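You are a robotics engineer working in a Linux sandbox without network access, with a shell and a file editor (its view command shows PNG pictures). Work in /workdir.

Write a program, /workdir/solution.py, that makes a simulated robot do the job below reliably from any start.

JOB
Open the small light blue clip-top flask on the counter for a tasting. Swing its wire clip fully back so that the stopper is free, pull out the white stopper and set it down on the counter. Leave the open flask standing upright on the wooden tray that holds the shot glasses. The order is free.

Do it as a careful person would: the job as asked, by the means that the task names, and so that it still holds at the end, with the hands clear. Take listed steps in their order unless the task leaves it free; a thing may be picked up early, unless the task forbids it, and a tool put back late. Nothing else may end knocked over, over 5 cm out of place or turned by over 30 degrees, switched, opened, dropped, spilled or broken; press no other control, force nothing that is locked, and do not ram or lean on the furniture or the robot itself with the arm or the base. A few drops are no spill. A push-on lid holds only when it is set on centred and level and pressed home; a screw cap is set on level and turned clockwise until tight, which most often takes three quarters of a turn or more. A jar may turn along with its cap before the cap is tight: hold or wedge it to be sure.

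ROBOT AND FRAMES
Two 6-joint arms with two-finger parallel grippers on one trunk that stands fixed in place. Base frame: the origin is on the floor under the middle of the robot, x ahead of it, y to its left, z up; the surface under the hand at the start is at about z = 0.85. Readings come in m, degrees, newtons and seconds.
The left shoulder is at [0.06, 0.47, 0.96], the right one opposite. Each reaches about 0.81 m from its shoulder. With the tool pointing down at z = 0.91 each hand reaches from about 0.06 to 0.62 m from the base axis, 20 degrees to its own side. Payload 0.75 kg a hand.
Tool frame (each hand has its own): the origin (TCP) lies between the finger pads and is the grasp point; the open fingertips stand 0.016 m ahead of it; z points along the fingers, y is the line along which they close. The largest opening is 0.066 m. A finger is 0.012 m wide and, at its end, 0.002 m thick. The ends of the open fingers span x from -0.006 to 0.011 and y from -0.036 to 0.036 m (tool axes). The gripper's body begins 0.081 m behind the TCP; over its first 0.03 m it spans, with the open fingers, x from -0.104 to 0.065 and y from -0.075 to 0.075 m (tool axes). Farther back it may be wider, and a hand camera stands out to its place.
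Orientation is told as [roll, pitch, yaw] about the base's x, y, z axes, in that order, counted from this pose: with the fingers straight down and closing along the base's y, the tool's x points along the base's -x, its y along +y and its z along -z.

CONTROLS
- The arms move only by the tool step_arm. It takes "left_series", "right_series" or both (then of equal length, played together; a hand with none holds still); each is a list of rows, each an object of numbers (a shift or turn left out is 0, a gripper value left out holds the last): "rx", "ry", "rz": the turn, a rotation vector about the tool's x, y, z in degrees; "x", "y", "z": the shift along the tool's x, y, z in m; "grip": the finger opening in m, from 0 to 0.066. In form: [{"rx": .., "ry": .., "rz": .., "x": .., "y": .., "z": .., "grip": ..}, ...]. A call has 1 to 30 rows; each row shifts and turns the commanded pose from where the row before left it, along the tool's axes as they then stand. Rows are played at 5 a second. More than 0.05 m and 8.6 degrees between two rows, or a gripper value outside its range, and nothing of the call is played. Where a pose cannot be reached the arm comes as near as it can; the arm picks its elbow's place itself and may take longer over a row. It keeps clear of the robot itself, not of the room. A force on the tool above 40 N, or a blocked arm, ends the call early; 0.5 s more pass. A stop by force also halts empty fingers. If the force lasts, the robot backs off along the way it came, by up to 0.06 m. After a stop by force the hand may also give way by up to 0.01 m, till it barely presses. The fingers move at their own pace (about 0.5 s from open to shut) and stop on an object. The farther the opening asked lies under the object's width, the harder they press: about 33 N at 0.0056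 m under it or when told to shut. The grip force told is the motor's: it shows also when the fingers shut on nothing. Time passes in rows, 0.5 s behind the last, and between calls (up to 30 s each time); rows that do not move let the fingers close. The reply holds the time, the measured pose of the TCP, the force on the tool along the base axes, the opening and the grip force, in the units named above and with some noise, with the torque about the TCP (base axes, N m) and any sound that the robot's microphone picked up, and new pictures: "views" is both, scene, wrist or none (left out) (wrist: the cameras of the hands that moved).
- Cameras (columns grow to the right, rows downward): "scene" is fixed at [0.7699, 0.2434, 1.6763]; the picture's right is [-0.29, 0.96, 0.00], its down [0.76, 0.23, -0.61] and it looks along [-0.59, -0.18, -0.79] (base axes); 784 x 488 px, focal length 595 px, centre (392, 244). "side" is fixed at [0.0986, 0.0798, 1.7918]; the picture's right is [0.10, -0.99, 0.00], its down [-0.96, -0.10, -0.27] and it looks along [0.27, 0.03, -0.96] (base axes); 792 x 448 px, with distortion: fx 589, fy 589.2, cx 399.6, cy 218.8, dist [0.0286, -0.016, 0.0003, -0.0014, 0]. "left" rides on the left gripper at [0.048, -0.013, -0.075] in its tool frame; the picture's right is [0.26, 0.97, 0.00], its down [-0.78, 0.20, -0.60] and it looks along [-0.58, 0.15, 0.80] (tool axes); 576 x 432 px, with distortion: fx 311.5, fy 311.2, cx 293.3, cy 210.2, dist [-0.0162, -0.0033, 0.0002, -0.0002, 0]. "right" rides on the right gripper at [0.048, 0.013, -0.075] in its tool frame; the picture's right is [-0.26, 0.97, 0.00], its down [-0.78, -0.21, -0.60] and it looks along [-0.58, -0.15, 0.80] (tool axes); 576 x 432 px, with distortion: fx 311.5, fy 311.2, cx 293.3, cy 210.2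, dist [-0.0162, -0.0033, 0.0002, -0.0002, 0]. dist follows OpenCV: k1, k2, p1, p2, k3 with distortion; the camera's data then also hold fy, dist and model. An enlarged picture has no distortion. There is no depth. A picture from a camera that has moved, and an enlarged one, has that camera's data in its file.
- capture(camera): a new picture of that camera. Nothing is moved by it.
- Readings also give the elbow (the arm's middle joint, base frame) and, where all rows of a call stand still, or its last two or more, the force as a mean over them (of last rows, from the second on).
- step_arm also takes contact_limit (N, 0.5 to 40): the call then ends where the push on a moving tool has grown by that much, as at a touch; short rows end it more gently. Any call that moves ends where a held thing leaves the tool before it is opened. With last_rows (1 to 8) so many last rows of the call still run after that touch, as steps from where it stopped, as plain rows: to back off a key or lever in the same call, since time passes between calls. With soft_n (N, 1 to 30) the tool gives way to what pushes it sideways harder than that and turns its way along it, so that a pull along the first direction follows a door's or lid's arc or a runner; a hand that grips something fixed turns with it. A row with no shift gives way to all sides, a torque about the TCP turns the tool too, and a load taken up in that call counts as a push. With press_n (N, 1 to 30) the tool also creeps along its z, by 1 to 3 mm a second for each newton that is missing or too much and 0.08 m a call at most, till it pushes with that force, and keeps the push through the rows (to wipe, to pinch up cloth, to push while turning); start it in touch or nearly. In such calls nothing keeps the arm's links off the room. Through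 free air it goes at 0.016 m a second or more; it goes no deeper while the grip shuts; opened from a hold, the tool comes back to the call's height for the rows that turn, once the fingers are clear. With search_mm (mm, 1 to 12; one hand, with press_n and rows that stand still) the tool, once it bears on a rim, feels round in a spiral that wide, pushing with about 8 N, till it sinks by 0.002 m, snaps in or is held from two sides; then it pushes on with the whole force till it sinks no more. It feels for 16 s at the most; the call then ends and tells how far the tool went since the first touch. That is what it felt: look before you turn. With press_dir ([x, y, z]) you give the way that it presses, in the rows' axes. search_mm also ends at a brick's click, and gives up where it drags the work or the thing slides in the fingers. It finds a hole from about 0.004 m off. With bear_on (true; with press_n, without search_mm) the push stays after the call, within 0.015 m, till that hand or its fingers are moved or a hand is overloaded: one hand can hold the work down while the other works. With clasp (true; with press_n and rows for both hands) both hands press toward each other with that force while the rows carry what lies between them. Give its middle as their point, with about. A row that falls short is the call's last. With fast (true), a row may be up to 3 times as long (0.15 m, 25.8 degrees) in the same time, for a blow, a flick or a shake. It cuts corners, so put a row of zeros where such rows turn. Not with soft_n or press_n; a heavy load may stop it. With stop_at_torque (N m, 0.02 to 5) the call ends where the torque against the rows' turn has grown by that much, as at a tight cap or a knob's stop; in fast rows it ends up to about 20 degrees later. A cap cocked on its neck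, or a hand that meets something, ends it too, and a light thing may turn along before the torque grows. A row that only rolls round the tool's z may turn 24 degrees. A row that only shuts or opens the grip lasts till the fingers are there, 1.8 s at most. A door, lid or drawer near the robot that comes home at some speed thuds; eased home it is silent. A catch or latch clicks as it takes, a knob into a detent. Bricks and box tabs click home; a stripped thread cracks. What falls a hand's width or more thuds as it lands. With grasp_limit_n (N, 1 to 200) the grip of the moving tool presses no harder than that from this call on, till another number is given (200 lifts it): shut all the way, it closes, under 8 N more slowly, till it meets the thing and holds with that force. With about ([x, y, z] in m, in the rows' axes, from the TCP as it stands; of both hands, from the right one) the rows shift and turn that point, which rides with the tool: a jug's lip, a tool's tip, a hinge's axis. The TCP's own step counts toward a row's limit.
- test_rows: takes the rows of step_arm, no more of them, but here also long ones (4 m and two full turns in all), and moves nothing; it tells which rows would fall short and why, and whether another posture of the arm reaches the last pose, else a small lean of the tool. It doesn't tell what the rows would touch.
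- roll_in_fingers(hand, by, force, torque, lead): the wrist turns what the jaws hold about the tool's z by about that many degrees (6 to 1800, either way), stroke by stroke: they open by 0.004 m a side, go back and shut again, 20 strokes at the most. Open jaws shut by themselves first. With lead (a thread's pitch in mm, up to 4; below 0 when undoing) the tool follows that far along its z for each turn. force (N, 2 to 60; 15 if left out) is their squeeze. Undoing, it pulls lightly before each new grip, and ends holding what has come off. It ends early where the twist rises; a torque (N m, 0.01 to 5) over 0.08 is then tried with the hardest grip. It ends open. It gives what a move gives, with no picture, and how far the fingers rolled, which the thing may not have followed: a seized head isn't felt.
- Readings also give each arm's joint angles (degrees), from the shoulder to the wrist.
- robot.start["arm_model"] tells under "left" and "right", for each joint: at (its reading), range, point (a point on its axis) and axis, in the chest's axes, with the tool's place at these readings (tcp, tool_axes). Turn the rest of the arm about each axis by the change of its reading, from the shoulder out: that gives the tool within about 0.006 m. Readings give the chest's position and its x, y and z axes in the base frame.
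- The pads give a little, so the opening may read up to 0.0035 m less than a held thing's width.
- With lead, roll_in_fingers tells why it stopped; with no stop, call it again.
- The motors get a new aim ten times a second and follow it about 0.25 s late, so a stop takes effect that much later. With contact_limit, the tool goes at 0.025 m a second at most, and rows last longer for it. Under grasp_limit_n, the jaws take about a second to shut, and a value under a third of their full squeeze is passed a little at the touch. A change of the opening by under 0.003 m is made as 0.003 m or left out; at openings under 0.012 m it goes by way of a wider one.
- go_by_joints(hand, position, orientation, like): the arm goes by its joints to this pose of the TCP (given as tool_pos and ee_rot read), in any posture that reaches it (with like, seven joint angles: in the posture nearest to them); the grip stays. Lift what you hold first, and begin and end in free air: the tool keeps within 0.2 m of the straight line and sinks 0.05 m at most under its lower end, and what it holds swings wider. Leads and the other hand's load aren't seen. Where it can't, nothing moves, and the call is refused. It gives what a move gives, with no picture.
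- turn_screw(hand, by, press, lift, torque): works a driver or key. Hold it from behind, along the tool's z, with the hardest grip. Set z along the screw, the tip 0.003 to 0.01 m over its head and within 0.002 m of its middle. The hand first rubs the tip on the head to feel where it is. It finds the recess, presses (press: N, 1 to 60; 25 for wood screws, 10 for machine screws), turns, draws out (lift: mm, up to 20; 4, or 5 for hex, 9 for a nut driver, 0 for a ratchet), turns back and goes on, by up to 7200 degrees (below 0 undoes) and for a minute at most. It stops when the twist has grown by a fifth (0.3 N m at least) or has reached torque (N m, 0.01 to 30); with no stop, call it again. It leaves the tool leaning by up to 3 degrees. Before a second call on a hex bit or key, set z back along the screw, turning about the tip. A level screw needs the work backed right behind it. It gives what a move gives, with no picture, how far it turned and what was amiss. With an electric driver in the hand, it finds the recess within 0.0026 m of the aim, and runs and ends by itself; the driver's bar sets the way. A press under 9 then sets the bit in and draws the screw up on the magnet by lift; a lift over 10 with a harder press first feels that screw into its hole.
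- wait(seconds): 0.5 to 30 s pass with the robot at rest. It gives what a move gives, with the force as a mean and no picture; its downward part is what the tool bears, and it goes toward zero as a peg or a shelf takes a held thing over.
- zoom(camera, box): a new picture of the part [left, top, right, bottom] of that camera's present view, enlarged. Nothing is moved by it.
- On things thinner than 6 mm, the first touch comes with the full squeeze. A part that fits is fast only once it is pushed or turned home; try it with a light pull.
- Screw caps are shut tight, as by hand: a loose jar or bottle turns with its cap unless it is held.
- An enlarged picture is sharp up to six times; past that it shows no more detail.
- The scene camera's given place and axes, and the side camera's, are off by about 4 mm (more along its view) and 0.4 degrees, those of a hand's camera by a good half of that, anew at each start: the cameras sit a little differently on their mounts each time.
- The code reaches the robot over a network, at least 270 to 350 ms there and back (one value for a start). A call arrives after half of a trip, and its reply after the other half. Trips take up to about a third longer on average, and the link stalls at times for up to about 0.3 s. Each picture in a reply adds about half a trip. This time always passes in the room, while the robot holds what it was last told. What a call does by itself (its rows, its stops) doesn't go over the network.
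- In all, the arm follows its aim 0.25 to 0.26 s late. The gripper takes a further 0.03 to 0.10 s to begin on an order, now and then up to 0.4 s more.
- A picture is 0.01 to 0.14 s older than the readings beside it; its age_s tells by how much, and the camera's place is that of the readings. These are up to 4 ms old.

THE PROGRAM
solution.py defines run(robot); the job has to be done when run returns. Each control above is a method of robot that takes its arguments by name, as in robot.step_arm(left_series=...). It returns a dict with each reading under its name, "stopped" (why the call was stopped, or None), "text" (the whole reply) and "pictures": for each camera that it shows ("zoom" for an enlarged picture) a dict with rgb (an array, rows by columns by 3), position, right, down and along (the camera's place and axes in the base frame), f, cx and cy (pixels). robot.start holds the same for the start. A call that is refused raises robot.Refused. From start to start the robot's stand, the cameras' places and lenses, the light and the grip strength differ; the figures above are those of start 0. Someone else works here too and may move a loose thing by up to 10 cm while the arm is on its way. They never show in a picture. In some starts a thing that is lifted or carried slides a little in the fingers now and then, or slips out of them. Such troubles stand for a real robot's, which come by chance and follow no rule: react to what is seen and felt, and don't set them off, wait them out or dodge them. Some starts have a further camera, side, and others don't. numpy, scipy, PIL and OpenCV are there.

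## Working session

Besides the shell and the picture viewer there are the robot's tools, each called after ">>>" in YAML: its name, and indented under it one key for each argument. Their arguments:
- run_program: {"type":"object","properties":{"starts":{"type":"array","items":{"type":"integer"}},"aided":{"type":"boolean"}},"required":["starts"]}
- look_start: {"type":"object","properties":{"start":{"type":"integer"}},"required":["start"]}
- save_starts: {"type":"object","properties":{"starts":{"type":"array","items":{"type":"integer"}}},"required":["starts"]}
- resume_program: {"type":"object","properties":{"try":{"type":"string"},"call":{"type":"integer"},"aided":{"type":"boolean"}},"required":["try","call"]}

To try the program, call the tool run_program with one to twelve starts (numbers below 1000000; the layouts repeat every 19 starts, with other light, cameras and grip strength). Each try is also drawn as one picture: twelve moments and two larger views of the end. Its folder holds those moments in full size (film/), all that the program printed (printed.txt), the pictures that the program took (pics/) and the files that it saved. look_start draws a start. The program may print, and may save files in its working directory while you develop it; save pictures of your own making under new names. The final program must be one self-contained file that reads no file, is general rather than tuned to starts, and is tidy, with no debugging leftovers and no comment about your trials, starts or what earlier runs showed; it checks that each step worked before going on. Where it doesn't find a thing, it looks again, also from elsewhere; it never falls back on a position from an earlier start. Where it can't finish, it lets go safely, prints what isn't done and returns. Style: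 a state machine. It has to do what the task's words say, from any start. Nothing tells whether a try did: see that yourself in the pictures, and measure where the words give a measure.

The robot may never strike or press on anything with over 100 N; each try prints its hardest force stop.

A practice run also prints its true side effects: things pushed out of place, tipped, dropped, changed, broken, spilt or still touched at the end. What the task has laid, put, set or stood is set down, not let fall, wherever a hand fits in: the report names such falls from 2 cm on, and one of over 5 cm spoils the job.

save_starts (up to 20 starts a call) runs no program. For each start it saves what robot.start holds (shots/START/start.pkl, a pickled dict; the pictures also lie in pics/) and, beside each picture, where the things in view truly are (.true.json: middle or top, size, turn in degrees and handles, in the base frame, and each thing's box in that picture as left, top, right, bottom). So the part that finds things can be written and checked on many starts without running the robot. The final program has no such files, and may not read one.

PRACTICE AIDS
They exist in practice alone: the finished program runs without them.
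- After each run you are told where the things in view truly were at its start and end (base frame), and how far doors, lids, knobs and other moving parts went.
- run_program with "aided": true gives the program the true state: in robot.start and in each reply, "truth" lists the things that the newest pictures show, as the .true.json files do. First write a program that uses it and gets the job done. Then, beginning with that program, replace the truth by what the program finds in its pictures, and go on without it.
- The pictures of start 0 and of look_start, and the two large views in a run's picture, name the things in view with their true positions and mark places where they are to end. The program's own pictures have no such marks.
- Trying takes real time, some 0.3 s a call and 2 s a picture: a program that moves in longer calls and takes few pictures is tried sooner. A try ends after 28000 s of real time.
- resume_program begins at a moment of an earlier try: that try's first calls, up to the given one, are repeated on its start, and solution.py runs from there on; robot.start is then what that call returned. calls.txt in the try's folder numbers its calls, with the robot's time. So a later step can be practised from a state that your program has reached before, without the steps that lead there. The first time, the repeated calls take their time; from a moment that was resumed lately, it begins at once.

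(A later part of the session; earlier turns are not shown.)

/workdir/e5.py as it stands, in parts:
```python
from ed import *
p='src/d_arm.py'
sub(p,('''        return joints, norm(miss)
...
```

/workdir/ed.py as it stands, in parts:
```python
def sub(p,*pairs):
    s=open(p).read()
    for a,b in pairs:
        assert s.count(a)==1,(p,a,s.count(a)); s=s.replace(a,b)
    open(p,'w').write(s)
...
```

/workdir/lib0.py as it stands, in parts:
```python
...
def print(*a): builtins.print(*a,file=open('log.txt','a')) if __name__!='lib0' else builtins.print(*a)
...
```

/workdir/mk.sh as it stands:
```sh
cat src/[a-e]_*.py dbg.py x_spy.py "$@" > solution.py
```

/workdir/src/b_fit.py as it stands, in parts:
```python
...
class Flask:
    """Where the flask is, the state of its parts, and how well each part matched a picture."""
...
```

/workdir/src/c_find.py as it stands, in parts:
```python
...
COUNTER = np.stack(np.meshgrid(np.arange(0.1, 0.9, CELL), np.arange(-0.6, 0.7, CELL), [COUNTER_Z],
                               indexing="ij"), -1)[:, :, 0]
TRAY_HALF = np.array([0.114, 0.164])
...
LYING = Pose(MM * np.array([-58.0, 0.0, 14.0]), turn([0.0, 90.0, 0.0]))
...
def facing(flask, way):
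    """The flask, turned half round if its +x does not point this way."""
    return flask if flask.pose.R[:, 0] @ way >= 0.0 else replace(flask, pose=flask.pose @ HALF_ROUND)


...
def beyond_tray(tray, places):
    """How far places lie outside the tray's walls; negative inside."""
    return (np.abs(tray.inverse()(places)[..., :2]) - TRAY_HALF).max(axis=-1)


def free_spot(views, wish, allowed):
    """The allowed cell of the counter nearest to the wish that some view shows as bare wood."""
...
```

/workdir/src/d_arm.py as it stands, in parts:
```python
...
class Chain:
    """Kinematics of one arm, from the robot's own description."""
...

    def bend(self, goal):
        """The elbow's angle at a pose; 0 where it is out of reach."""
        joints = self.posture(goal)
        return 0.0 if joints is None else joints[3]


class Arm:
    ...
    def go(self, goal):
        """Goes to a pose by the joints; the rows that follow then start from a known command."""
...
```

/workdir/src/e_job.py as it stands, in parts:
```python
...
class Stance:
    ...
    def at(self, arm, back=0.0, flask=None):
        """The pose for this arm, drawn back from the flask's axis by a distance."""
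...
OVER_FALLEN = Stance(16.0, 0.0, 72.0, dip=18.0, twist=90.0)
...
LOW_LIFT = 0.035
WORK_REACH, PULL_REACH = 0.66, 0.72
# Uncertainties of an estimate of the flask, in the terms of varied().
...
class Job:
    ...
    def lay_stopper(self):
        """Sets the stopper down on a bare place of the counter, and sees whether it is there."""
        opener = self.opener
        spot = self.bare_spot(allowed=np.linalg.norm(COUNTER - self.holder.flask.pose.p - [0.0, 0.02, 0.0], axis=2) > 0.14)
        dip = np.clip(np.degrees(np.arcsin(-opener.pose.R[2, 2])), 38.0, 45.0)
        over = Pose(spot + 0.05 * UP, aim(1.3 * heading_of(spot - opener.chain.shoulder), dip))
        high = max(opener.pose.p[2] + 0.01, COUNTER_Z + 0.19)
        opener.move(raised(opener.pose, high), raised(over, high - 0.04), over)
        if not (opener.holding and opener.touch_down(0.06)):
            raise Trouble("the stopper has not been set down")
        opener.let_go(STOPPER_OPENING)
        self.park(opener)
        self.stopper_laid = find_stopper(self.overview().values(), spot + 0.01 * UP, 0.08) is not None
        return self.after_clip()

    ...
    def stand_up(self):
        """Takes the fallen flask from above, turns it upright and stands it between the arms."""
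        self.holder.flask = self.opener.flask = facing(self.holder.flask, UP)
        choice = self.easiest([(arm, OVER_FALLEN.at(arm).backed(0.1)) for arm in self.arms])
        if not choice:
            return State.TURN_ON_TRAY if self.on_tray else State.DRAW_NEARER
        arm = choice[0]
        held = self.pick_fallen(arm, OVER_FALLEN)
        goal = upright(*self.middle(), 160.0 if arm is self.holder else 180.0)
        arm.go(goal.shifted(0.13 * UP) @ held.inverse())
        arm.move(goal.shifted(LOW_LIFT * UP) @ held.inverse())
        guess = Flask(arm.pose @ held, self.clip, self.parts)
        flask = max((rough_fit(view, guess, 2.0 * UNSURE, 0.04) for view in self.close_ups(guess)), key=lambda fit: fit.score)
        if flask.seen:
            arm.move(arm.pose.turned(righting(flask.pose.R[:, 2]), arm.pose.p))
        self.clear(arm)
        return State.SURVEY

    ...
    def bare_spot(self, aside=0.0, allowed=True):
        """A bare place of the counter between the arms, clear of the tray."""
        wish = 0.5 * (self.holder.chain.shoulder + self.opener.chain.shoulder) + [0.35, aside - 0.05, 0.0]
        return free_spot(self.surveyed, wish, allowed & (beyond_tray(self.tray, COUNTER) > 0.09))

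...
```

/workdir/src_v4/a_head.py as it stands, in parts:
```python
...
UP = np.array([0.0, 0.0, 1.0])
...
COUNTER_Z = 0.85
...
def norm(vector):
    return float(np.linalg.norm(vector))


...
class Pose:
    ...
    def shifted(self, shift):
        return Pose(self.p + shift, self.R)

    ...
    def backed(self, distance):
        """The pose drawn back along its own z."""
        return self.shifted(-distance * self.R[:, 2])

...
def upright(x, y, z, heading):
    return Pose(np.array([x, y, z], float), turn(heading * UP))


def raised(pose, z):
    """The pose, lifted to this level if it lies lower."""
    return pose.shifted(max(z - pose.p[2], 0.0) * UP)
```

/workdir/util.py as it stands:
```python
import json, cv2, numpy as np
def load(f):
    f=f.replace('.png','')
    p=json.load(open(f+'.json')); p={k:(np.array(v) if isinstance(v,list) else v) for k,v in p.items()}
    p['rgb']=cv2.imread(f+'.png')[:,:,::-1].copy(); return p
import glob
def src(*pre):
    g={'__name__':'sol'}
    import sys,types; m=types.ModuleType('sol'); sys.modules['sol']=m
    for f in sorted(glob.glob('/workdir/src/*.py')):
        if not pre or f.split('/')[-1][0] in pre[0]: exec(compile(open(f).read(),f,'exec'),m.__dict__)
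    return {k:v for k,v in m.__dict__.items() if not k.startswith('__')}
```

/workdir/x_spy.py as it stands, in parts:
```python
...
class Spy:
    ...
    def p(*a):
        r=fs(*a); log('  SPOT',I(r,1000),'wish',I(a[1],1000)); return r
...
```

```bash
cd /workdir && sed -n 331,660p src/e_job.py
```

```text
    def draw_nearer(self):
        """Sets the opener's fingertips down behind a flask that lies too far out, and rakes it in."""
        opener = self.opener
        belly = opener.flask.pose(BELLY)
        outward = heading_of(belly - opener.chain.shoulder)
        square = outward + wrap(4.0 * (heading_of(opener.flask.pose.R[:, 2]) - outward)) / 4.0
        choice = self.easiest([(opener, Pose(belly + 0.06 * level(square), aim(square, dip))) for dip in (70, 60, 50, 40)])
        if not choice:
            raise Trouble("the fallen flask is out of reach")
        axes = choice[1].R
        opener.go(raised(Pose(belly, axes).backed(0.11), COUNTER_Z + 0.12))
        opener.move(Pose(self.look(opener, UNSURE, reach=0.06).pose(BELLY), axes).backed(0.07))
        behind = Pose(self.look(opener, JOSTLED).pose(BELLY) + 0.055 * level(square) - axes @ FINGERTIP, axes)
        opener.grip(RAKE_OPENING)
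        opener.move(behind.shifted(0.04 * UP), behind.shifted(0.01 * UP))
        opener.touch_down(0.035, LIGHT_TOUCH)
        opener.stay()
        spot = self.bare_spot(-0.15) + 0.025 * level(outward)
        start, end = opener.goal, Pose(np.append(spot[:2], opener.goal.p[2]), aim(outward, 70.0))
        opener.feel(*(start.toward(end, share) for share in np.linspace(0.1, 1.0, 10)))
        opener.move(opener.pose.shifted(0.015 * level(outward) + 0.05 * UP))
        self.clear(opener)
        return State.SURVEY

    def turn_on_tray(self):
        """Lays a flask that has fallen on the tray down again so that the holder can stand it up."""
        holder = self.holder
        stances = [replace(OVER_FALLEN, dip=dip) for dip in (0.0, -12.0, -24.0, -36.0)]
        choice = self.easiest([(holder, stance.at(holder), stance) for stance in stances])
        if not choice:
            raise Trouble("the fallen flask is out of reach")
        held = self.pick_fallen(holder, choice[2])
        spot = self.tray.p + 0.05 * level(heading_of(self.opener.chain.shoulder - self.tray.p)) + 0.05 * UP
        goal = max((upright(*spot, heading) @ LYING @ HALF_ROUND for heading in range(-180, 180, 30)),
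                   key=lambda pose: min(map(holder.chain.bend, (pose @ held.inverse(), OVER_FALLEN.at(holder, flask=pose)))))
        holder.go(goal.shifted(0.07 * UP - 0.03 * holder.outward) @ held.inverse())
        holder.move(goal @ held.inverse())
        self.clear(holder)
        return State.SURVEY

    # ------------------------------------------------------------ looking

    @property
    def parts(self):
        return (BODY,) if self.stopper_out else (BODY, STOPPER)

    @property
    def on_tray(self):
        return beyond_tray(self.tray, self.holder.flask.pose(BELLY)) < 0.0

    @property
    def clip_back(self):
        """Whether the clip was last seen at its stop; without the stopper to go by, its angle is less sure."""
        return self.clip > CLIP_BACK - 5.0 * self.stopper_out

    def overview(self):
        return {camera: self.rig.view(camera) for camera in self.rig.fixed}

    def vantages(self):
        """Yields the fixed cameras' pictures with the arms out of the way, then with a hand's from several places."""
        for arm in self.arms:
            self.park(arm)
        self.views = self.overview()
        self.surveyed += self.views.values()
        yield self.views
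        for arm, y in ((self.opener, -0.15), (self.holder, 0.15), (self.holder, 0.3)):
            arm.move(Pose(np.array([0.28, y, 1.11]), TOOL_DOWN))
            yield {**self.overview(), arm.side: self.rig.view(arm.side)}
            self.park(arm)

    def spot_flask(self, views):
        """The flask, standing or lying, as these cameras agree best on it; or None."""
        found = []
        for camera, view in views.items():
            standing, fallen = standing_map(view), fallen_map(view)
            if max(standing.max(), fallen.max()) > 0.25:
                close = self.rig.close_up(camera, view, best_cell(standing) + 0.07 * UP, 0.13)
                fits = (standing_fit(close, self.stood_at(best_cell(standing), 0.0)),
                        fallen_fit(close, Flask(upright(*best_cell(fallen), 0.0), self.clip, self.parts)))
                found += [(fit, charm_way(close, fit.pose)) for fit in fits if fit.seen]
        groups = [[entry for entry in found if norm(entry[0].top - fit.top) < 0.03] for fit, _ in found]
        if not groups:
            return None
        fits, ways = zip(*max(groups, key=lambda group: sum(self.credit(fit) for fit, _ in group)))
        return facing(max(fits, key=lambda fit: fit.score), sum(ways))

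    def credit(self, flask):
        """How far a fit is believed: less for each time that a hand's camera has looked there in vain."""
        return flask.score * 0.7 ** sum(norm(top - flask.top) < 0.03 for top in self.misses)

    def stood_at(self, place, heading):
        """The flask as it would stand at this place, on the counter or on the tray."""
        floor = COUNTER_Z + TRAY_FLOOR * (beyond_tray(self.tray, place) < 0.0)
        return Flask(upright(*place[:2], floor, heading), self.clip, self.parts + (WIRE,))

    def close_ups(self, flask):
        return [self.rig.close_up(camera, view, flask.pose(0.08 * UP), 0.11) for camera, view in self.views.items()]

    def sighted(self):
        """Where the held flask stands by the fixed cameras, or else by the holder's own estimate."""
        guess = self.stood_at(self.holder.flask.top, self.holder.flask.pose.heading)
        fits = [standing_fit(view, guess, [guess.pose.heading]) for view in self.close_ups(guess)]
        tops = [fit.top for fit in fits if fit.seen] or [guess.top]
        return guess.pose.shifted((np.mean(tops, axis=0) - guess.top) * [1.0, 1.0, 0.0])

    def look(self, arm, spread, reach=0.02, clip=False):
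        """Renews an arm's estimate of the flask with its camera; with clip, also the clip's angle."""
        wire_known = not (clip or arm.holding or arm.flask.pose.tilt > 30.0)
        view = self.rig.view(arm.side)
        flask = rough_fit(view, Flask(arm.flask.pose, self.clip, self.parts + (WIRE,) * wire_known), spread, reach)
        views = [view, self.rig.close_up(arm.side, view, flask.pose([0.006, 0.0, 0.125]), 0.045)]
        flask = fit_flask(views, flask, spread, (1.5, 1.0, 0.7, 0.5, 0.4))
        if not flask.seen:
            self.misses.append(arm.flask.top)
            raise Trouble(f"the {arm.side} camera does not find the flask where it was")
        if clip:
            flask = fit_clip(views, flask)
            if flask.match[WIRE] < 0.22:
                raise Trouble(f"the {arm.side} camera does not make out the clip")
            self.clip = float(np.clip(flask.clip, 0.0, CLIP_OPEN))
        arm.flask = flask
        return flask

    def look_in_hand(self):
        """Sees how the flask now sits in the holder's fingers."""
        holder = self.holder
        if not holder.holding:
            raise Trouble("the flask has left the fingers")
        holder.flask = replace(holder.flask, pose=holder.pose @ self.held)
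        self.held = holder.pose.inverse() @ self.look(holder, IN_HAND).pose

    def middle(self):
        """A bare place where both hands can work on the flask."""
        reaches = [np.linalg.norm((COUNTER - arm.chain.shoulder)[..., :2], axis=2) for arm in self.arms]
        return self.bare_spot(allowed=np.maximum(*reaches) < WORK_REACH)

    def bare_spot(self, aside=0.0, allowed=True):
        """A bare place of the counter between the arms, clear of the tray."""
        wish = 0.5 * (self.holder.chain.shoulder + self.opener.chain.shoulder) + [0.35, aside - 0.05, 0.0]
        return free_spot(self.surveyed, wish, allowed & (beyond_tray(self.tray, COUNTER) > 0.09))

    # ------------------------------------------------------------ moving the hands

    @staticmethod
    def easiest(choices):
        """Of (arm, pose, ...) choices the first that is easy to reach, else the least stretched; None if none will do."""
        bends = [min(arm.chain.bend(pose), EASY_BEND) for arm, pose, *_ in choices]
        return choices[int(np.argmax(bends))] if max(bends) > LEAST_BEND else None

    def easy_axes(self):
        """Tool axes with which the opener reaches the flask's top, as steep as can be; None if it does not."""
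        opener = self.opener
        heading = heading_of(opener.flask.top - opener.chain.shoulder) + 13.0
        choice = self.easiest([(opener, AT_STOPPER.aimed(opener, aim(heading, dip))) for dip in range(45, 12, -8)])
        return choice[1].R if choice else None

    @staticmethod
    def travel(arm, goal):
        """Goes to a pose by a way that lies above all that stands on the counter."""
        arm.move(raised(arm.pose, TRAVEL_Z), raised(goal, TRAVEL_Z), goal)

    @staticmethod
    def park(arm):
        """Draws an empty hand back and up, and out of the other's way."""
        if arm.pose.p[2] < TRAVEL_Z:
            back = arm.pose.backed(0.06)
            try:
                arm.move(back, raised(back, TRAVEL_Z).shifted(-0.02 * arm.outward))
            except Trouble:
                arm.move(raised(arm.pose, TRAVEL_Z).shifted(-0.1 * arm.outward))
        inward = -np.sign(arm.chain.shoulder[1])
        arm.go(Pose(np.append(arm.chain.shoulder[:2] + [0.24, 0.2 * inward], TRAVEL_Z + 0.04), aim(70.0 * inward, 50.0)))

    def clear(self, arm):
        """Sets down what a hand holds, a lifted flask where it last stood, and parks the hand."""
        if arm.holding:
            if arm is self.holder and self.held:
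                self.move_flask(raised(self.standing, (arm.pose @ self.held).p[2]))
            arm.touch_down(0.25)
        if arm.opening < WIDE_OPEN - 0.003:
            arm.let_go()
        if arm is self.holder:
            self.held = None
        self.park(arm)

    def home_in(self, arm, stance):
        """Moves and looks in turn until the tool has its place at the flask."""
        for share in (1.0, 0.8, 0.6, 0.6):
            place = arm.pose.toward(stance.aimed(arm, arm.pose.R), share).p
            arm.move(Pose(place, arm.goal.R), speed=0.05, within=0.0015)
            self.look(arm, STEADY)
            miss = norm(stance.aimed(arm, arm.pose.R).p - arm.pose.p)
            if miss < 0.002:
                break
        if miss > 0.004:
            raise Trouble(f"the {arm.side} hand does not get to its place at the flask")

    def strain(self, loads, travel):
        """Puts pairs of forces on the opener and the holder in turn; tells whether they parted by that travel."""
        holder, opener = self.arms
        goal = opener.pose.p - holder.pose.p + travel
        holder.stay()
        opener.stay()
        with suppress(Trouble):
            for push, brace in loads:
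                self.rig.play({opener: opener.bearing(push), holder: holder.bearing(brace)})
                if (opener.pose.p - holder.pose.p - goal) @ travel > 0.0:
                    break
        self.rig.relax(holder, opener)
        return (opener.pose.p - holder.pose.p - goal + 0.2 * travel) @ travel > 0.0

    # ------------------------------------------------------------ moving the flask

    def take_flask(self, stance, clip=False):
        """Closes the holder on the flask, anew if it holds it, and presses the flask lightly on what it stands on."""
        holder = self.holder
        if holder.holding:
            holder.let_go()
            self.look(holder, JOSTLED)
        holder.move(stance.at(holder, back=0.01))
        self.look(holder, NEAR, clip=clip)
        self.home_in(holder, stance)
        self.standing = holder.flask.pose
        self.held = holder.pose.inverse() @ self.standing
        if not (holder.grasp() and holder.touch_down(0.015, LIGHT_TOUCH)):
            raise Trouble("the fingers missed the flask")

    def take_body(self, clip=False):
        """Takes the flask by the body; higher up, if too wide an opening tells that a finger lies on the charm."""
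        for _ in range(3):
            self.take_flask(self.body_grip, clip)
            if self.holder.opening < BODY_OPENING:
                break
            self.body_grip = replace(AT_BODY, z=min(self.body_grip.z + 1.0, AT_BODY.z + 3.0))

    def pick_fallen(self, arm, stance):
        """Lifts the fallen flask by its narrow sides; gives its pose in the tool's frame."""
        arm.go(raised(stance.at(arm).backed(0.1), COUNTER_Z + 0.13))
        self.look(arm, UNSURE, reach=0.06)
        arm.move(stance.at(arm).backed(0.045))
        self.look(arm, JOSTLED)
        if not arm.feel(*(stance.at(arm).backed(back) for back in np.linspace(0.036, 0.004, 5))):
            raise Trouble("something is in the way to the fallen flask")
        self.home_in(arm, stance)
        arm.touch_down(0.02, LIGHT_TOUCH)
        arm.move(arm.pose.shifted(0.002 * UP))
        held = arm.pose.inverse() @ arm.flask.pose
        if not arm.grasp():
            raise Trouble("the fingers missed the fallen flask")
        arm.move(arm.pose.shifted(0.06 * UP), arm.pose.shifted(0.16 * UP - 0.07 * arm.outward))
        return held

    def move_flask(self, *poses):
        self.holder.move(*(pose @ self.held.inverse() for pose in poses), speed=0.06)

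    def lift_flask(self, height):
        self.move_flask(self.standing.shifted(height * UP))
        self.look_in_hand()
        self.move_flask(self.standing.shifted(height * UP))

    def carried(self, foot, spot):
        """The standing pose moved from foot to spot, and turned with the waist so that the wrist keeps its posture."""
        shoulder = self.holder.chain.shoulder
        swing = turn((heading_of(spot - shoulder) - heading_of(foot - shoulder)) * UP)
        return self.standing.turned(swing, foot).shifted(spot - foot)

    def set_down(self, goal):
        self.move_flask(goal.shifted(LOW_LIFT * UP))
        self.look_in_hand()
        self.move_flask(goal.shifted(0.015 * UP))
        self.land(0.045, FIRM_TOUCH)

    def straighten(self):
        """Stands the flask at its place again after a push has moved it and turned it in the fingers."""
        self.look_in_hand()
        lifted = self.standing.shifted(0.008 * UP)
        self.move_flask(Pose(np.append(self.holder.flask.pose.p[:2], lifted.p[2]), lifted.R), lifted)
        self.land(0.025, LIGHT_TOUCH)

    def land(self, depth, lag):
        """Lowers the held flask until it stands."""
        if not self.holder.touch_down(depth, lag):
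            raise Trouble("the flask met nothing to stand on")
        self.standing = self.holder.pose @ self.held
        self.holder.flask = replace(self.holder.flask, pose=self.standing)

    def suits_both(self, pose):
        """Whether the hands can work on the flask from opposite sides where it stands."""
        bends = [arm.chain.bend(stance.at(arm, flask=pose)) for arm, stance in zip(self.arms, (AT_BODY, AT_STOPPER))]
        return abs(pose.R[0, 0]) > 0.9 and beyond_tray(self.tray, pose.p) > 0.06 and min(bends) > EASY_BEND

    def bring_to_middle(self):
        """Stands the flask on a bare place between the arms, with its hinge pointing from one to the other."""
        self.park(self.opener)
        foot, spot = self.sighted().p, self.middle()
        square = turn(-0.5 * wrap(2.0 * self.standing.heading) * UP)
        goal = Pose(self.carried(foot, spot).p, square @ self.standing.R)
        simple = beyond_tray(self.tray, np.linspace(foot, spot)).min() > 0.05 and norm(turn_of(square)) < 20.0
        height = LOW_LIFT if simple else CARRY_LIFT
        self.lift_flask(height)
        self.move_flask(goal.shifted(height * UP))
        self.set_down(goal)
        if self.clip < CLIP_FREE:
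            self.take_flask(AT_NECK)
        else:
            self.take_body()


def run(robot):
    Job(robot).run()
```

```bash
cd /workdir && ls runs | tail -20; ls runs/042*; cut -c1-200 runs/042*/printed.txt | grep -v '^ *call' | head -80; cat t43.py; cat dbg.py x_spy.py x_res.py
```

```text
035_start43
035_start44
035_start45
035_start46
036_start44
037_start44
038_start44
038_start47
038_start48
039_start48
040_start44
041_start14
041_start16
041_start17
041_start19
041_start2
041_start6
042_start6
043_start16
044_start2
calls.txt
film
film.png
log.txt
look009.pkl
look009.png
look012.pkl
look012.png
look067.pkl
look067.png
look070.pkl
look070.png
look107.pkl
look107.png
look110.pkl
look110.png
look146.pkl
look146.png
look149.pkl
look149.png
look185.pkl
look185.png
look188.pkl
look188.png
pics
printed.txt
solution.py
Not finished (a step had no effect): the stopper is not out; the stopper is not seen set down on the counter; the open flask is not left standing on the tray
from util import *; globals().update(src()); import types,re,os
arms=[types.SimpleNamespace(chain=types.SimpleNamespace(shoulder=np.array([.06,y,.96]))) for y in (.47,-.47)]
seen=set()
for d in sorted(glob.glob('runs/0[2-4]*_start*')):
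    n=int(d.split('start')[1])
    if n in seen or not os.path.exists(d+'/log.txt'): continue
    L=open(d+'/log.txt').read(); m=re.search(r'TRAY (\d+) (\d+)',L)
    if not m or not L.startswith('mounts'): continue
    fs=[sorted(glob.glob(d+'/pics/*_%s.png'%c))[1:2] for c in ('scene','side')]; fs=sum(fs,[])
    if not fs: continue
    seen.add(n); o=[]
    for k in (2,1):
        j=Job.__new__(Job); j.arms=arms; j.holder,j.opener=arms; j.surveyed=[View(load(f)) for f in fs[:k]]; j.tray=upright(int(m[1])/1e3,int(m[2])/1e3,.85,0)
        o+=['%d,%d'%tuple(p[:2]*1000) for p in (j.middle(),j.bare_spot(-.15))]
    print(m[1],n,*o)
def draw(view,flask,k=1.0,crop=None,text=''):
    im=cv2.resize(view.rgb[:,:,::-1],None,fx=k,fy=k,interpolation=cv2.INTER_CUBIC)
    allp=[]
    for part,col in zip((BODY,STOPPER,WIRE),((0,0,255),(0,200,0),(255,0,255))):
        if part not in flask.parts: continue
        pts,n=part_line(view,flask,part)
        for u in (view.project(flask.pose(pts))+.5)*k-.5:
            cv2.circle(im,tuple(int(a) for a in np.clip(u,-9999,9999)*16),20,col,-1,cv2.LINE_AA,4); allp.append(u)
    if crop:
        allp=np.clip(allp,0,im.shape[1::-1]); c=(allp.min(0)+allp.max(0))/2; h=max(np.ptp(allp,axis=0).max()*1.25,60)
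        im=cv2.resize(cv2.getRectSubPix(im,(int(h),int(h)),tuple(map(float,np.clip(c,0,np.array(im.shape[1::-1])-1)))),(crop,crop),interpolation=cv2.INTER_AREA)
    t=text+' %.2f %.2f %.2f c%.0f'%(*flask.match,flask.clip)
    cv2.putText(im,t,(3,14),0,.45,(0,0,0),3); cv2.putText(im,t,(3,14),0,.45,(0,255,255),1)
    return im
def grid(ims,cols,out):
    ims=list(ims)
    while len(ims)%cols: ims.append(np.zeros_like(ims[0]))
    cv2.imwrite(out,np.vstack([np.hstack(ims[i:i+cols]) for i in range(0,len(ims),cols)]))


import pickle, builtins, traceback
np.set_printoptions(suppress=True,linewidth=200,precision=4)
def log(*a): builtins.print(*a,file=open('log.txt','a'))
I=lambda v,k=1:' '.join('%.0f'%(a*k) for a in v)
J=lambda v,k=1:'['+' '.join('%.1f'%(a*k) for a in v)+']'
class Spy:
    def __init__(s,robot): s.r=robot; s.start=robot.start; s.Refused=robot.Refused; s.n=0; s.last=robot.start; s.views=[]
    def thing(s,name):
        for t in s.last.get('truth',[]):
            if name in t['name']: return t
    def __getattr__(s,name):
        def call(**kw):
            r=getattr(s.r,name)(**kw); s.n+=1; s.last=r
            heard=[l for l in r['text'].split('\n') if 'sound' in l or 'heard' in l]
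            if name=='step_arm':
                f,c,st=s.thing('flask'),s.thing('wire clip'),s.thing('stopper')
                log('%d t%.0f'%(s.n,r['t']),*['%s%d [%s] j(%s) F[%s] w%.1f g%.1f'%(h[0].upper(),len(kw[h+'_series']),I(r[h+'_tool_pos'],1000),I(r[h+'_joint angles'][3:]),I(r[h+'_contact_force']),r[h+'_gripper_width']*1000,r[h+'_grasp_force']) for h in ('left','right') if h+'_series' in kw],
                    '| f[%s] y%.0f t%s'%(I(f['centre'],1000),f['yaw'],f['tilt']) if f else '', 'c%.1f'%c['now'] if c else '', 's[%s] %s'%(I(st['centre'],1000),st.get('tilt')) if st else '', r['stopped'] or '', *heard)
            elif name=='go_by_joints': h=kw['hand']; log('%d t%.0f GO'%(s.n,r['t']),h,I(r[h+'_tool_pos'],1000),'j',I(r[h+'_joint angles']),r['stopped'] or '',*heard)
            elif heard: log(s.n,name,*heard)
            return r
        return call
def _wrap():
    for st in State:
        if st is State.DONE: continue
        def make(name,fn):
            def w(self):
                log('STATE',name,'call',self.rig.robot.n)
                try: return fn(self)
                except self.failures as e: log('TROUBLE',name,e); raise
            return w
        setattr(Job,st.value,make(st.value,getattr(Job,st.value)))
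    view=Rig.view
    def v(self,*a,**k):
        r=view(self,*a,**k); self.robot.views=self.robot.views[-1:]+[r]; return r
    Rig.view=v
    look=Job.look
    def l(self,arm,spread,*a,**k):
        g=arm.flask; S=self.rig.robot; c0=self.clip
        try: return look(self,arm,spread,*a,**k)
        finally:
            f=replace(arm.flask,clip=self.clip); cv2.imwrite('look%03d.png'%S.n,draw(S.views[0],f,2,450,'%d %s'%(S.n,arm.side)))
            T=lambda f:(f.pose.p,f.pose.R,f.clip,f.parts)
            enc=lambda v:dict(rgb=cv2.imencode('.png',v.rgb)[1],f=v.f,cx=v.centre[0]+.5,cy=v.centre[1]+.5,position=v.camera.p,right=v.camera.R[:,0],down=v.camera.R[:,1],along=v.camera.R[:,2])
            pickle.dump(dict(tag='',side=arm.side,tool=(arm.pose.p,arm.pose.R),opening=arm.opening,guess=T(replace(g,clip=c0)),fit=T(f),spread=spread,k=k,out=self.stopper_out,pics=[enc(v) for v in S.views],truth=[S.last.get('truth')]),open('look%03d.pkl'%S.n,'wb'))
            t=f.pose.inverse()@arm.pose
            log('  look',S.n,arm.side[0],'d',J(f.top-g.top,1000),'r',J(turn_of(f.pose.R@g.pose.R.T)),'m',I(f.match,100),'clip %.0f'%self.clip,'tool',J(t.p,1000),'h%.0f'%heading_of(t.R[:,2]))
    Job.look=l
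    sf=Job.spot_flask
    def s(self,*a):
        f=sf(self,*a); log('  FLASK',f and (I(f.pose.p,1000),round(f.pose.heading),'t%d'%f.pose.tilt,I(f.match,100))); return f
    Job.spot_flask=s
    si=Job.sighted
    def s2(self):
        r=si(self); log('  SIGHT',I(r.p,1000)); return r
    Job.sighted=s2
    G=globals(); ft,fs=find_tray,free_spot
    def t(*a):
        r=ft(*a); log('  TRAY',r and I(r.p,1000),r and round(r.heading)); return r
    def p(*a):
        r=fs(*a); log('  SPOT',I(r,1000),'wish',I(a[1],1000)); return r
    fst=find_stopper
    def q(*a):
        r=fst(*a); log('  STOPPER',r if r is None else I(r,1000)); return r
    G['find_tray'],G['free_spot'],G['find_stopper']=t,p,q
_wrap()
def run(robot):
    j=Job(Spy(robot)); log('mounts',J(j.holder.mount,1000),J(j.opener.mount,1000)); j.run(); log('END trims',J(j.holder.trim),J(j.opener.trim))

import base64
def run(robot):
    s=Spy(robot); s.start=dict(robot.start); s.start.update(pickle.loads(base64.b64decode(MODEL)))
    s.start['pictures']={}
    for c in ('left','right','scene','side'):
        try: s.start['pictures'][c]=robot.capture(camera=c)['pictures'][c]
        except robot.Refused: pass
    j=Job(s); j.clip=85.0; j.MOST_VISITS=5; j.run(); log('END')
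```

```bash
cd /workdir && grep -E 'STATE|FLASK|SPOT|TROUBLE|look|TRAY' runs/042*/log.txt | cut -c1-170; tail -5 runs/042*/log.txt | cut -c1-200
```

```text
STATE survey call 0
  TRAY 430 196 850 0
  FLASK ('419 -78 867', -139, 't85', '78 51 7')
STATE stand_up call 6
STATE draw_nearer call 6
  look 9 r d [12.3 -9.8 -20.2] r [-2.8 4.7 -3.3] m 81 44 15 clip 85 tool [113.9 -4.2 -24.1] h-178
  look 12 r d [-1.7 -2.1 3.3] r [0.7 0.4 -0.1] m 67 46 23 clip 85 tool [48.3 0.3 13.3] h-178
  SPOT 410 -200 850 wish 410 -200 960
STATE survey call 58
  TRAY 430 196 850 0
  FLASK ('368 -225 878', 77, 't92', '76 61 4')
STATE stand_up call 64
STATE draw_nearer call 64
  look 67 r d [4.3 -6.7 -10.8] r [1.1 -1.5 -1.8] m 83 46 23 clip 85 tool [121.6 0.5 16.6] h-177
  look 70 r d [1.9 -0.4 0.5] r [0.0 0.3 -0.1] m 83 46 27 clip 85 tool [64.5 1.0 31.6] h-178
  SPOT 410 -200 850 wish 410 -200 960
STATE survey call 98
  TRAY 430 196 850 0
  FLASK ('363 -236 875', -72, 't89', '75 60 1')
STATE stand_up call 104
STATE draw_nearer call 104
  look 107 r d [6.8 -6.2 -15.4] r [-0.5 0.4 -2.8] m 83 45 10 clip 85 tool [122.5 -3.8 15.8] h-179
  look 110 r d [1.6 -0.6 0.5] r [0.2 0.7 -0.0] m 82 48 11 clip 85 tool [65.7 -1.9 32.7] h180
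  SPOT 410 -200 850 wish 410 -200 960
STATE survey call 137
  TRAY 430 198 850 0
  FLASK ('357 -236 878', 71, 't92', '76 59 5')
STATE stand_up call 143
STATE draw_nearer call 143
  look 146 r d [3.4 -7.4 -10.3] r [1.1 -1.5 -1.8] m 83 46 18 clip 85 tool [120.2 -0.7 17.2] h-177
  look 149 r d [2.4 -0.2 -0.3] r [-0.0 0.4 -0.1] m 83 45 24 clip 85 tool [65.8 0.4 30.8] h-178
  SPOT 410 -200 850 wish 410 -200 960
STATE survey call 176
  TRAY 430 198 850 0
  FLASK ('369 -229 878', 29, 't91', '75 58 2')
STATE stand_up call 182
STATE draw_nearer call 182
  look 185 r d [5.9 -6.6 -12.8] r [1.2 -1.2 -2.3] m 83 46 11 clip 85 tool [122.6 -5.3 15.5] h-180
  look 188 r d [1.0 -0.6 0.7] r [0.2 0.6 0.1] m 82 47 12 clip 85 tool [64.6 -2.9 33.2] h180
  SPOT 410 -200 850 wish 410 -200 960
214 t502 R12 [410 -200 1070] j(88 1 69 -1) F[0 1 -8] w65.8 g0.1 | f[426 -190 867] y-55 t90 c72.5 s[485 -149 864] 90 
215 t504 GO right 301 -269 1109 j 22 -27 0 116 31 66 -54 
216 t505 GO right 301 -269 1109 j 22 -28 0 116 31 66 -54 
217 t506 GO left 301 269 1111 j 22 -28 0 116 31 66 -54 
END
```

```bash
cd /workdir && cat t40.py; cat > t44.py <<'E'
from util import *; globals().update(src()); import types,pickle
st=pickle.load(open(sorted(glob.glob('shots/*/start.pkl'))[0],'rb'))
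arms=[types.SimpleNamespace(chain=Chain(st,s),side=s) for s in ('left','right')]
for x,y in ((.426,-.19),(.41,-.2),(.38,-.2),(.36,-.25),(.40,-.05),(.45,-.05),(.5,-.05)):
    print(x,y)
    for h in range(0,360,45):
        f=facing(Flask(upright(x,y,.85,h)@LYING),UP)
        o=[]
        for a in arms:
            a.flask=f
            o.append(' '.join('%3.0f'%a.chain.bend(p) for p in (OVER_FALLEN.at(a),OVER_FALLEN.at(a).backed(.05),OVER_FALLEN.at(a).backed(.1),replace(OVER_FALLEN,dip=0).at(a).backed(.1),replace(OVER_FALLEN,dip=8).at(a).backed(.1))))
        print('  ',h,' | '.join(o))
E
python3 t44.py
```

```text
from util import *; globals().update(src()); import pickle,types
st=pickle.load(open('shots/0/start.pkl','rb'))
c=Chain(st,'right')
print('dip  r: bend at z=.875')
for dip in (108,100,90,80,70,60,50,45,38):
    print(dip,' '.join('%.2f:%.0f'%(r,c.bend(Pose(c.shoulder*[1,1,0]+r*level(40)+.875*UP,aim(40,dip)))) for r in np.arange(.42,.76,.03)))
0.426 -0.19
   0   0   0   0   0   0 |  67  57  40  73  61
   45   0   0   0   0   0 |  62  49  23  72  56
   90   0   0   0   0   0 |  72  63  51  74  64
   135   0   0   0   0   0 |  89  85  79  77  78
   180   0   0   0   0   0 | 104 103 100  80  89
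   225   0   0   0   0   0 | 108 108 106  81  92
   270   0   0   0   0   0 | 100  98  94  79  86
   315   0   0   0   0   0 |  84  78  70  76  73
0.41 -0.2
   0   0   0   0   0   0 |  74  65  52  79  68
   45   0   0   0   0   0 |  70  58  41  78  64
   90   0   0   0   0   0 |  79  70  59  80  71
   135   0   0   0   0   0 |  95  90  84  83  84
   180   0   0   0   0   0 | 109 107 104  85  94
   225   0   0   0   0   0 | 113 112 110  86  97
   270   0   0   0   0   0 | 105 103  99  85  91
   315   0   0   0   0   0 |  89  84  76  82  79
0.38 -0.2
   0   0   0   0   0   0 |  83  74  63  86  76
   45   0   0   0   0   0 |  78  68  54  85  72
   90   0   0   0   0   0 |  85  77  67  86  78
   135   0   0   0   0   0 | 100  95  89  89  89
   180   0   0   0   0   0 | 113 112 108  91  99
   225   0   0   0   0   0 | 118 117 115  92 103
   270   0   0   0   0   0 | 111 109 105  91  98
   315   0   0   0   0   0 |  97  91  85  88  87
0.36 -0.25
   0   0   0   0   0   0 |  96  88  78  98  89
   45   0   0   0   0   0 |  92  84  73  97  87
   90   0   0   0   0   0 |  99  92  84  98  92
   135   0   0   0   0   0 | 113 108 102 101 102
   180   0   0   0   0   0 | 125 123 119 103 110
   225   0   0   0   0   0 | 128 127 124 103 113
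   270   0   0   0   0   0 | 121 118 113 102 107
   315   0   0   0   0   0 | 107 102  95 100  98
0.4 -0.05
   0   0   0   0   0   0 |  26   0   0  36   0
   45   0   0   0   0   0 |   0   0   0  32   0
   90  51  51  49   0   0 |   0   0   0  34   0
   135  57  58  58   0   0 |  54  45  30  42  37
   180  34  30  11   0   0 |  77  76  72  48  60
   225   0   0   0   0   0 |  87  88  86  51  69
   270   0   0   0   0   0 |  81  81  78  49  64
   315   0   0   0   0   0 |  61  56  47  43  45
0.45 -0.05
   0   0   0   0   0   0 |   0   0   0   0   0
   45   0   0   0   0   0 |   0   0   0   0   0
   90  25  26  20   0   0 |   0   0   0   0   0
   135  41  44  43   0   0 |  37  19   0   0   0
   180   0   0   0   0   0 |  67  66  62  18  46
   225   0   0   0   0   0 |   0   0   0   0   0
   270   0   0   0   0   0 |  69  68  65  20  47
   315   0   0   0   0   0 |  41  30   0   0   0
0.5 -0.05
   0   0   0   0   0   0 |   0   0   0   0   0
   45   0   0   0   0   0 |   0   0   0   0   0
   90   0   0   0   0   0 |   0   0   0   0   0
   135   0   0   0   0   0 |   0   0   0   0   0
   180   0   0   0   0   0 |  53  52  49   0   0
   225   0   0   0   0   0 |   0   0   0   0   0
   270   0   0   0   0   0 |  51  50  46   0   0
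   315   0   0   0   0   0 |   0   0   0   0   0
```

```bash
cd /workdir && cp -r src src_v5 && cat > e14.py <<'E'
from ed import *
sub('src/d_arm.py',('''    def bend(self, goal):
''','''    def reach(self, places):
        """How far out from the shoulder places lie, as seen from above."""
        return np.linalg.norm((places - self.shoulder)[..., :2], axis=-1)

    def bend(self, goal):
'''))
sub('src/e_job.py',
('''        reaches = [np.linalg.norm((COUNTER - arm.chain.shoulder)[..., :2], axis=2) for arm in self.arms]
        return self.bare_spot(allowed=np.maximum(*reaches) < WORK_REACH)
''','''        return self.bare_spot(np.maximum(*(arm.chain.reach(COUNTER) for arm in self.arms)) < WORK_REACH)
'''),
('''    def bare_spot(self, aside=0.0, allowed=True):
        """A bare place of the counter between the arms, clear of the tray."""
        wish = 0.5 * (self.holder.chain.shoulder + self.opener.chain.shoulder) + [0.35, aside - 0.05, 0.0]
        return free_spot(self.surveyed, wish, allowed & (beyond_tray(self.tray, COUNTER) > 0.09))
''','''    def bare_spot(self, allowed, aside=0.0):
        """A bare place of the counter between the arms, clear of the tray and no nearer to the edge than that."""
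        wish = 0.5 * (self.holder.chain.shoulder + self.opener.chain.shoulder) + [0.35, aside - 0.05, 0.0]
        safe = (beyond_tray(self.tray, COUNTER) > 0.09) & (COUNTER[..., 0] > self.tray.p[0] - TRAY_HALF[0])
        return free_spot(self.surveyed, wish, allowed & safe)
'''),
('self.bare_spot(allowed=np.linalg','self.bare_spot(np.linalg'),
('self.bare_spot(-0.15) +','self.bare_spot(opener.chain.reach(COUNTER) < PICK_REACH, aside=-0.15) +'),
('WORK_REACH, PULL_REACH = 0.66, 0.72','PICK_REACH, WORK_REACH, PULL_REACH = 0.41, 0.66, 0.72'),
('OVER_FALLEN.at(arm).backed(0.1))','OVER_FALLEN.at(arm).backed(0.05))'),
('arm.go(raised(stance.at(arm).backed(0.1), COUNTER_Z + 0.13))','arm.go(raised(stance.at(arm).backed(0.1).shifted(-0.02 * arm.outward), COUNTER_Z + 0.13))'),
)
E
python3 e14.py
sed -i 's/arms=\[types.*/import pickle; st=pickle.load(open("shots\/0\/start.pkl","rb")); arms=[types.SimpleNamespace(chain=Chain(st,s)) for s in ("left","right")]/; s/j.bare_spot(-.15)/j.bare_spot(arms[1].chain.reach(COUNTER)<PICK_REACH,-.15)/' t43.py
python3 t43.py | sort -n | paste - - -
```

```text
430 41 432,-53 382,-215 440,-67 382,-215	430 44 440,-53 382,-215 440,-53 382,-215	434 22 436,-55 388,-223 442,-67 350,-213
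434 25 438,-57 382,-215 440,-57 382,-215	438 38 436,-57 382,-215 442,-57 388,-223	476 48 392,-61 382,-215 380,-97 382,-215
480 27 398,-53 388,-223 382,-53 388,-223	480 36 368,-93 382,-215 378,-107 382,-215	480 37 404,-53 382,-215 366,-53 388,-223
480 43 384,-51 382,-215 380,-105 382,-215	482 24 396,-53 382,-215 368,-53 382,-215	484 13 390,-57 382,-215 382,-103 382,-215
484 15 380,-57 382,-215 370,-57 392,-229	484 30 404,-55 382,-215 370,-111 382,-215	484 32 400,-61 382,-215 370,-61 388,-223
484 33 398,-51 382,-215 370,-51 388,-223	484 46 398,-53 382,-215 370,-53 382,-215	486 12 374,-109 382,-215 372,-109 382,-215
486 29 406,-55 382,-215 374,-55 388,-223	486 31 390,-55 382,-215 386,-55 382,-215	486 34 388,-57 382,-215 372,-57 388,-223
486 40 394,-57 382,-215 384,-57 396,-235	488 35 390,-61 382,-215 380,-105 382,-215	490 10 402,-53 382,-215 398,-53 382,-215
490 11 398,-53 382,-215 376,-53 382,-215	492 21 404,-53 382,-215 398,-53 382,-215	530 1 416,-49 416,-267 416,-3 416,-267
530 28 416,-49 416,-267 416,-43 416,-267	534 20 420,-49 420,-273 420,-17 420,-273	534 26 420,-51 420,-273 420,-47 420,-275
534 39 420,-49 420,-273 420,-11 420,-273	534 45 420,-49 420,-273 420,-1 420,-273	534 9 420,-49 420,-273 420,-7 420,-273
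538 23 424,-49 424,-281 424,-3 424,-281	538 42 424,-51 424,-281 424,-19 424,-281	540 47 426,-51 426,-285 426,-77 426,-285
```

```bash
cd /workdir && sh mk.sh && python3 -c "import solution" && cat sm.py
```

```text
import sys,glob,re
for d in sorted(glob.glob('runs/%s_start*'%sys.argv[1]),key=lambda d:int(d.split('start')[1])):
    L=open(d+'/log.txt').read().split('\n'); o=[]
    for l in L:
        if l.startswith('STATE'): w=l.split(); o.append(''.join(p[:3].title() for p in w[1].split('_'))+w[3])
        elif l.startswith('TROUBLE'): o.append('<<'+l[8:70]+'>>')
        elif 'FLASK' in l: o.append(re.sub("[',]",'',l[8:]))
        elif 'TRAY' in l: o.append('T('+l[7:].replace(' 850','')+')')
        elif 'heard' in l: o.append('*'+l.split('heard')[1][2:22]+'*')
        elif 'stopped' in l: o.append('!stop'+l.split()[0])
    print(d[5:],' '.join(o))
```

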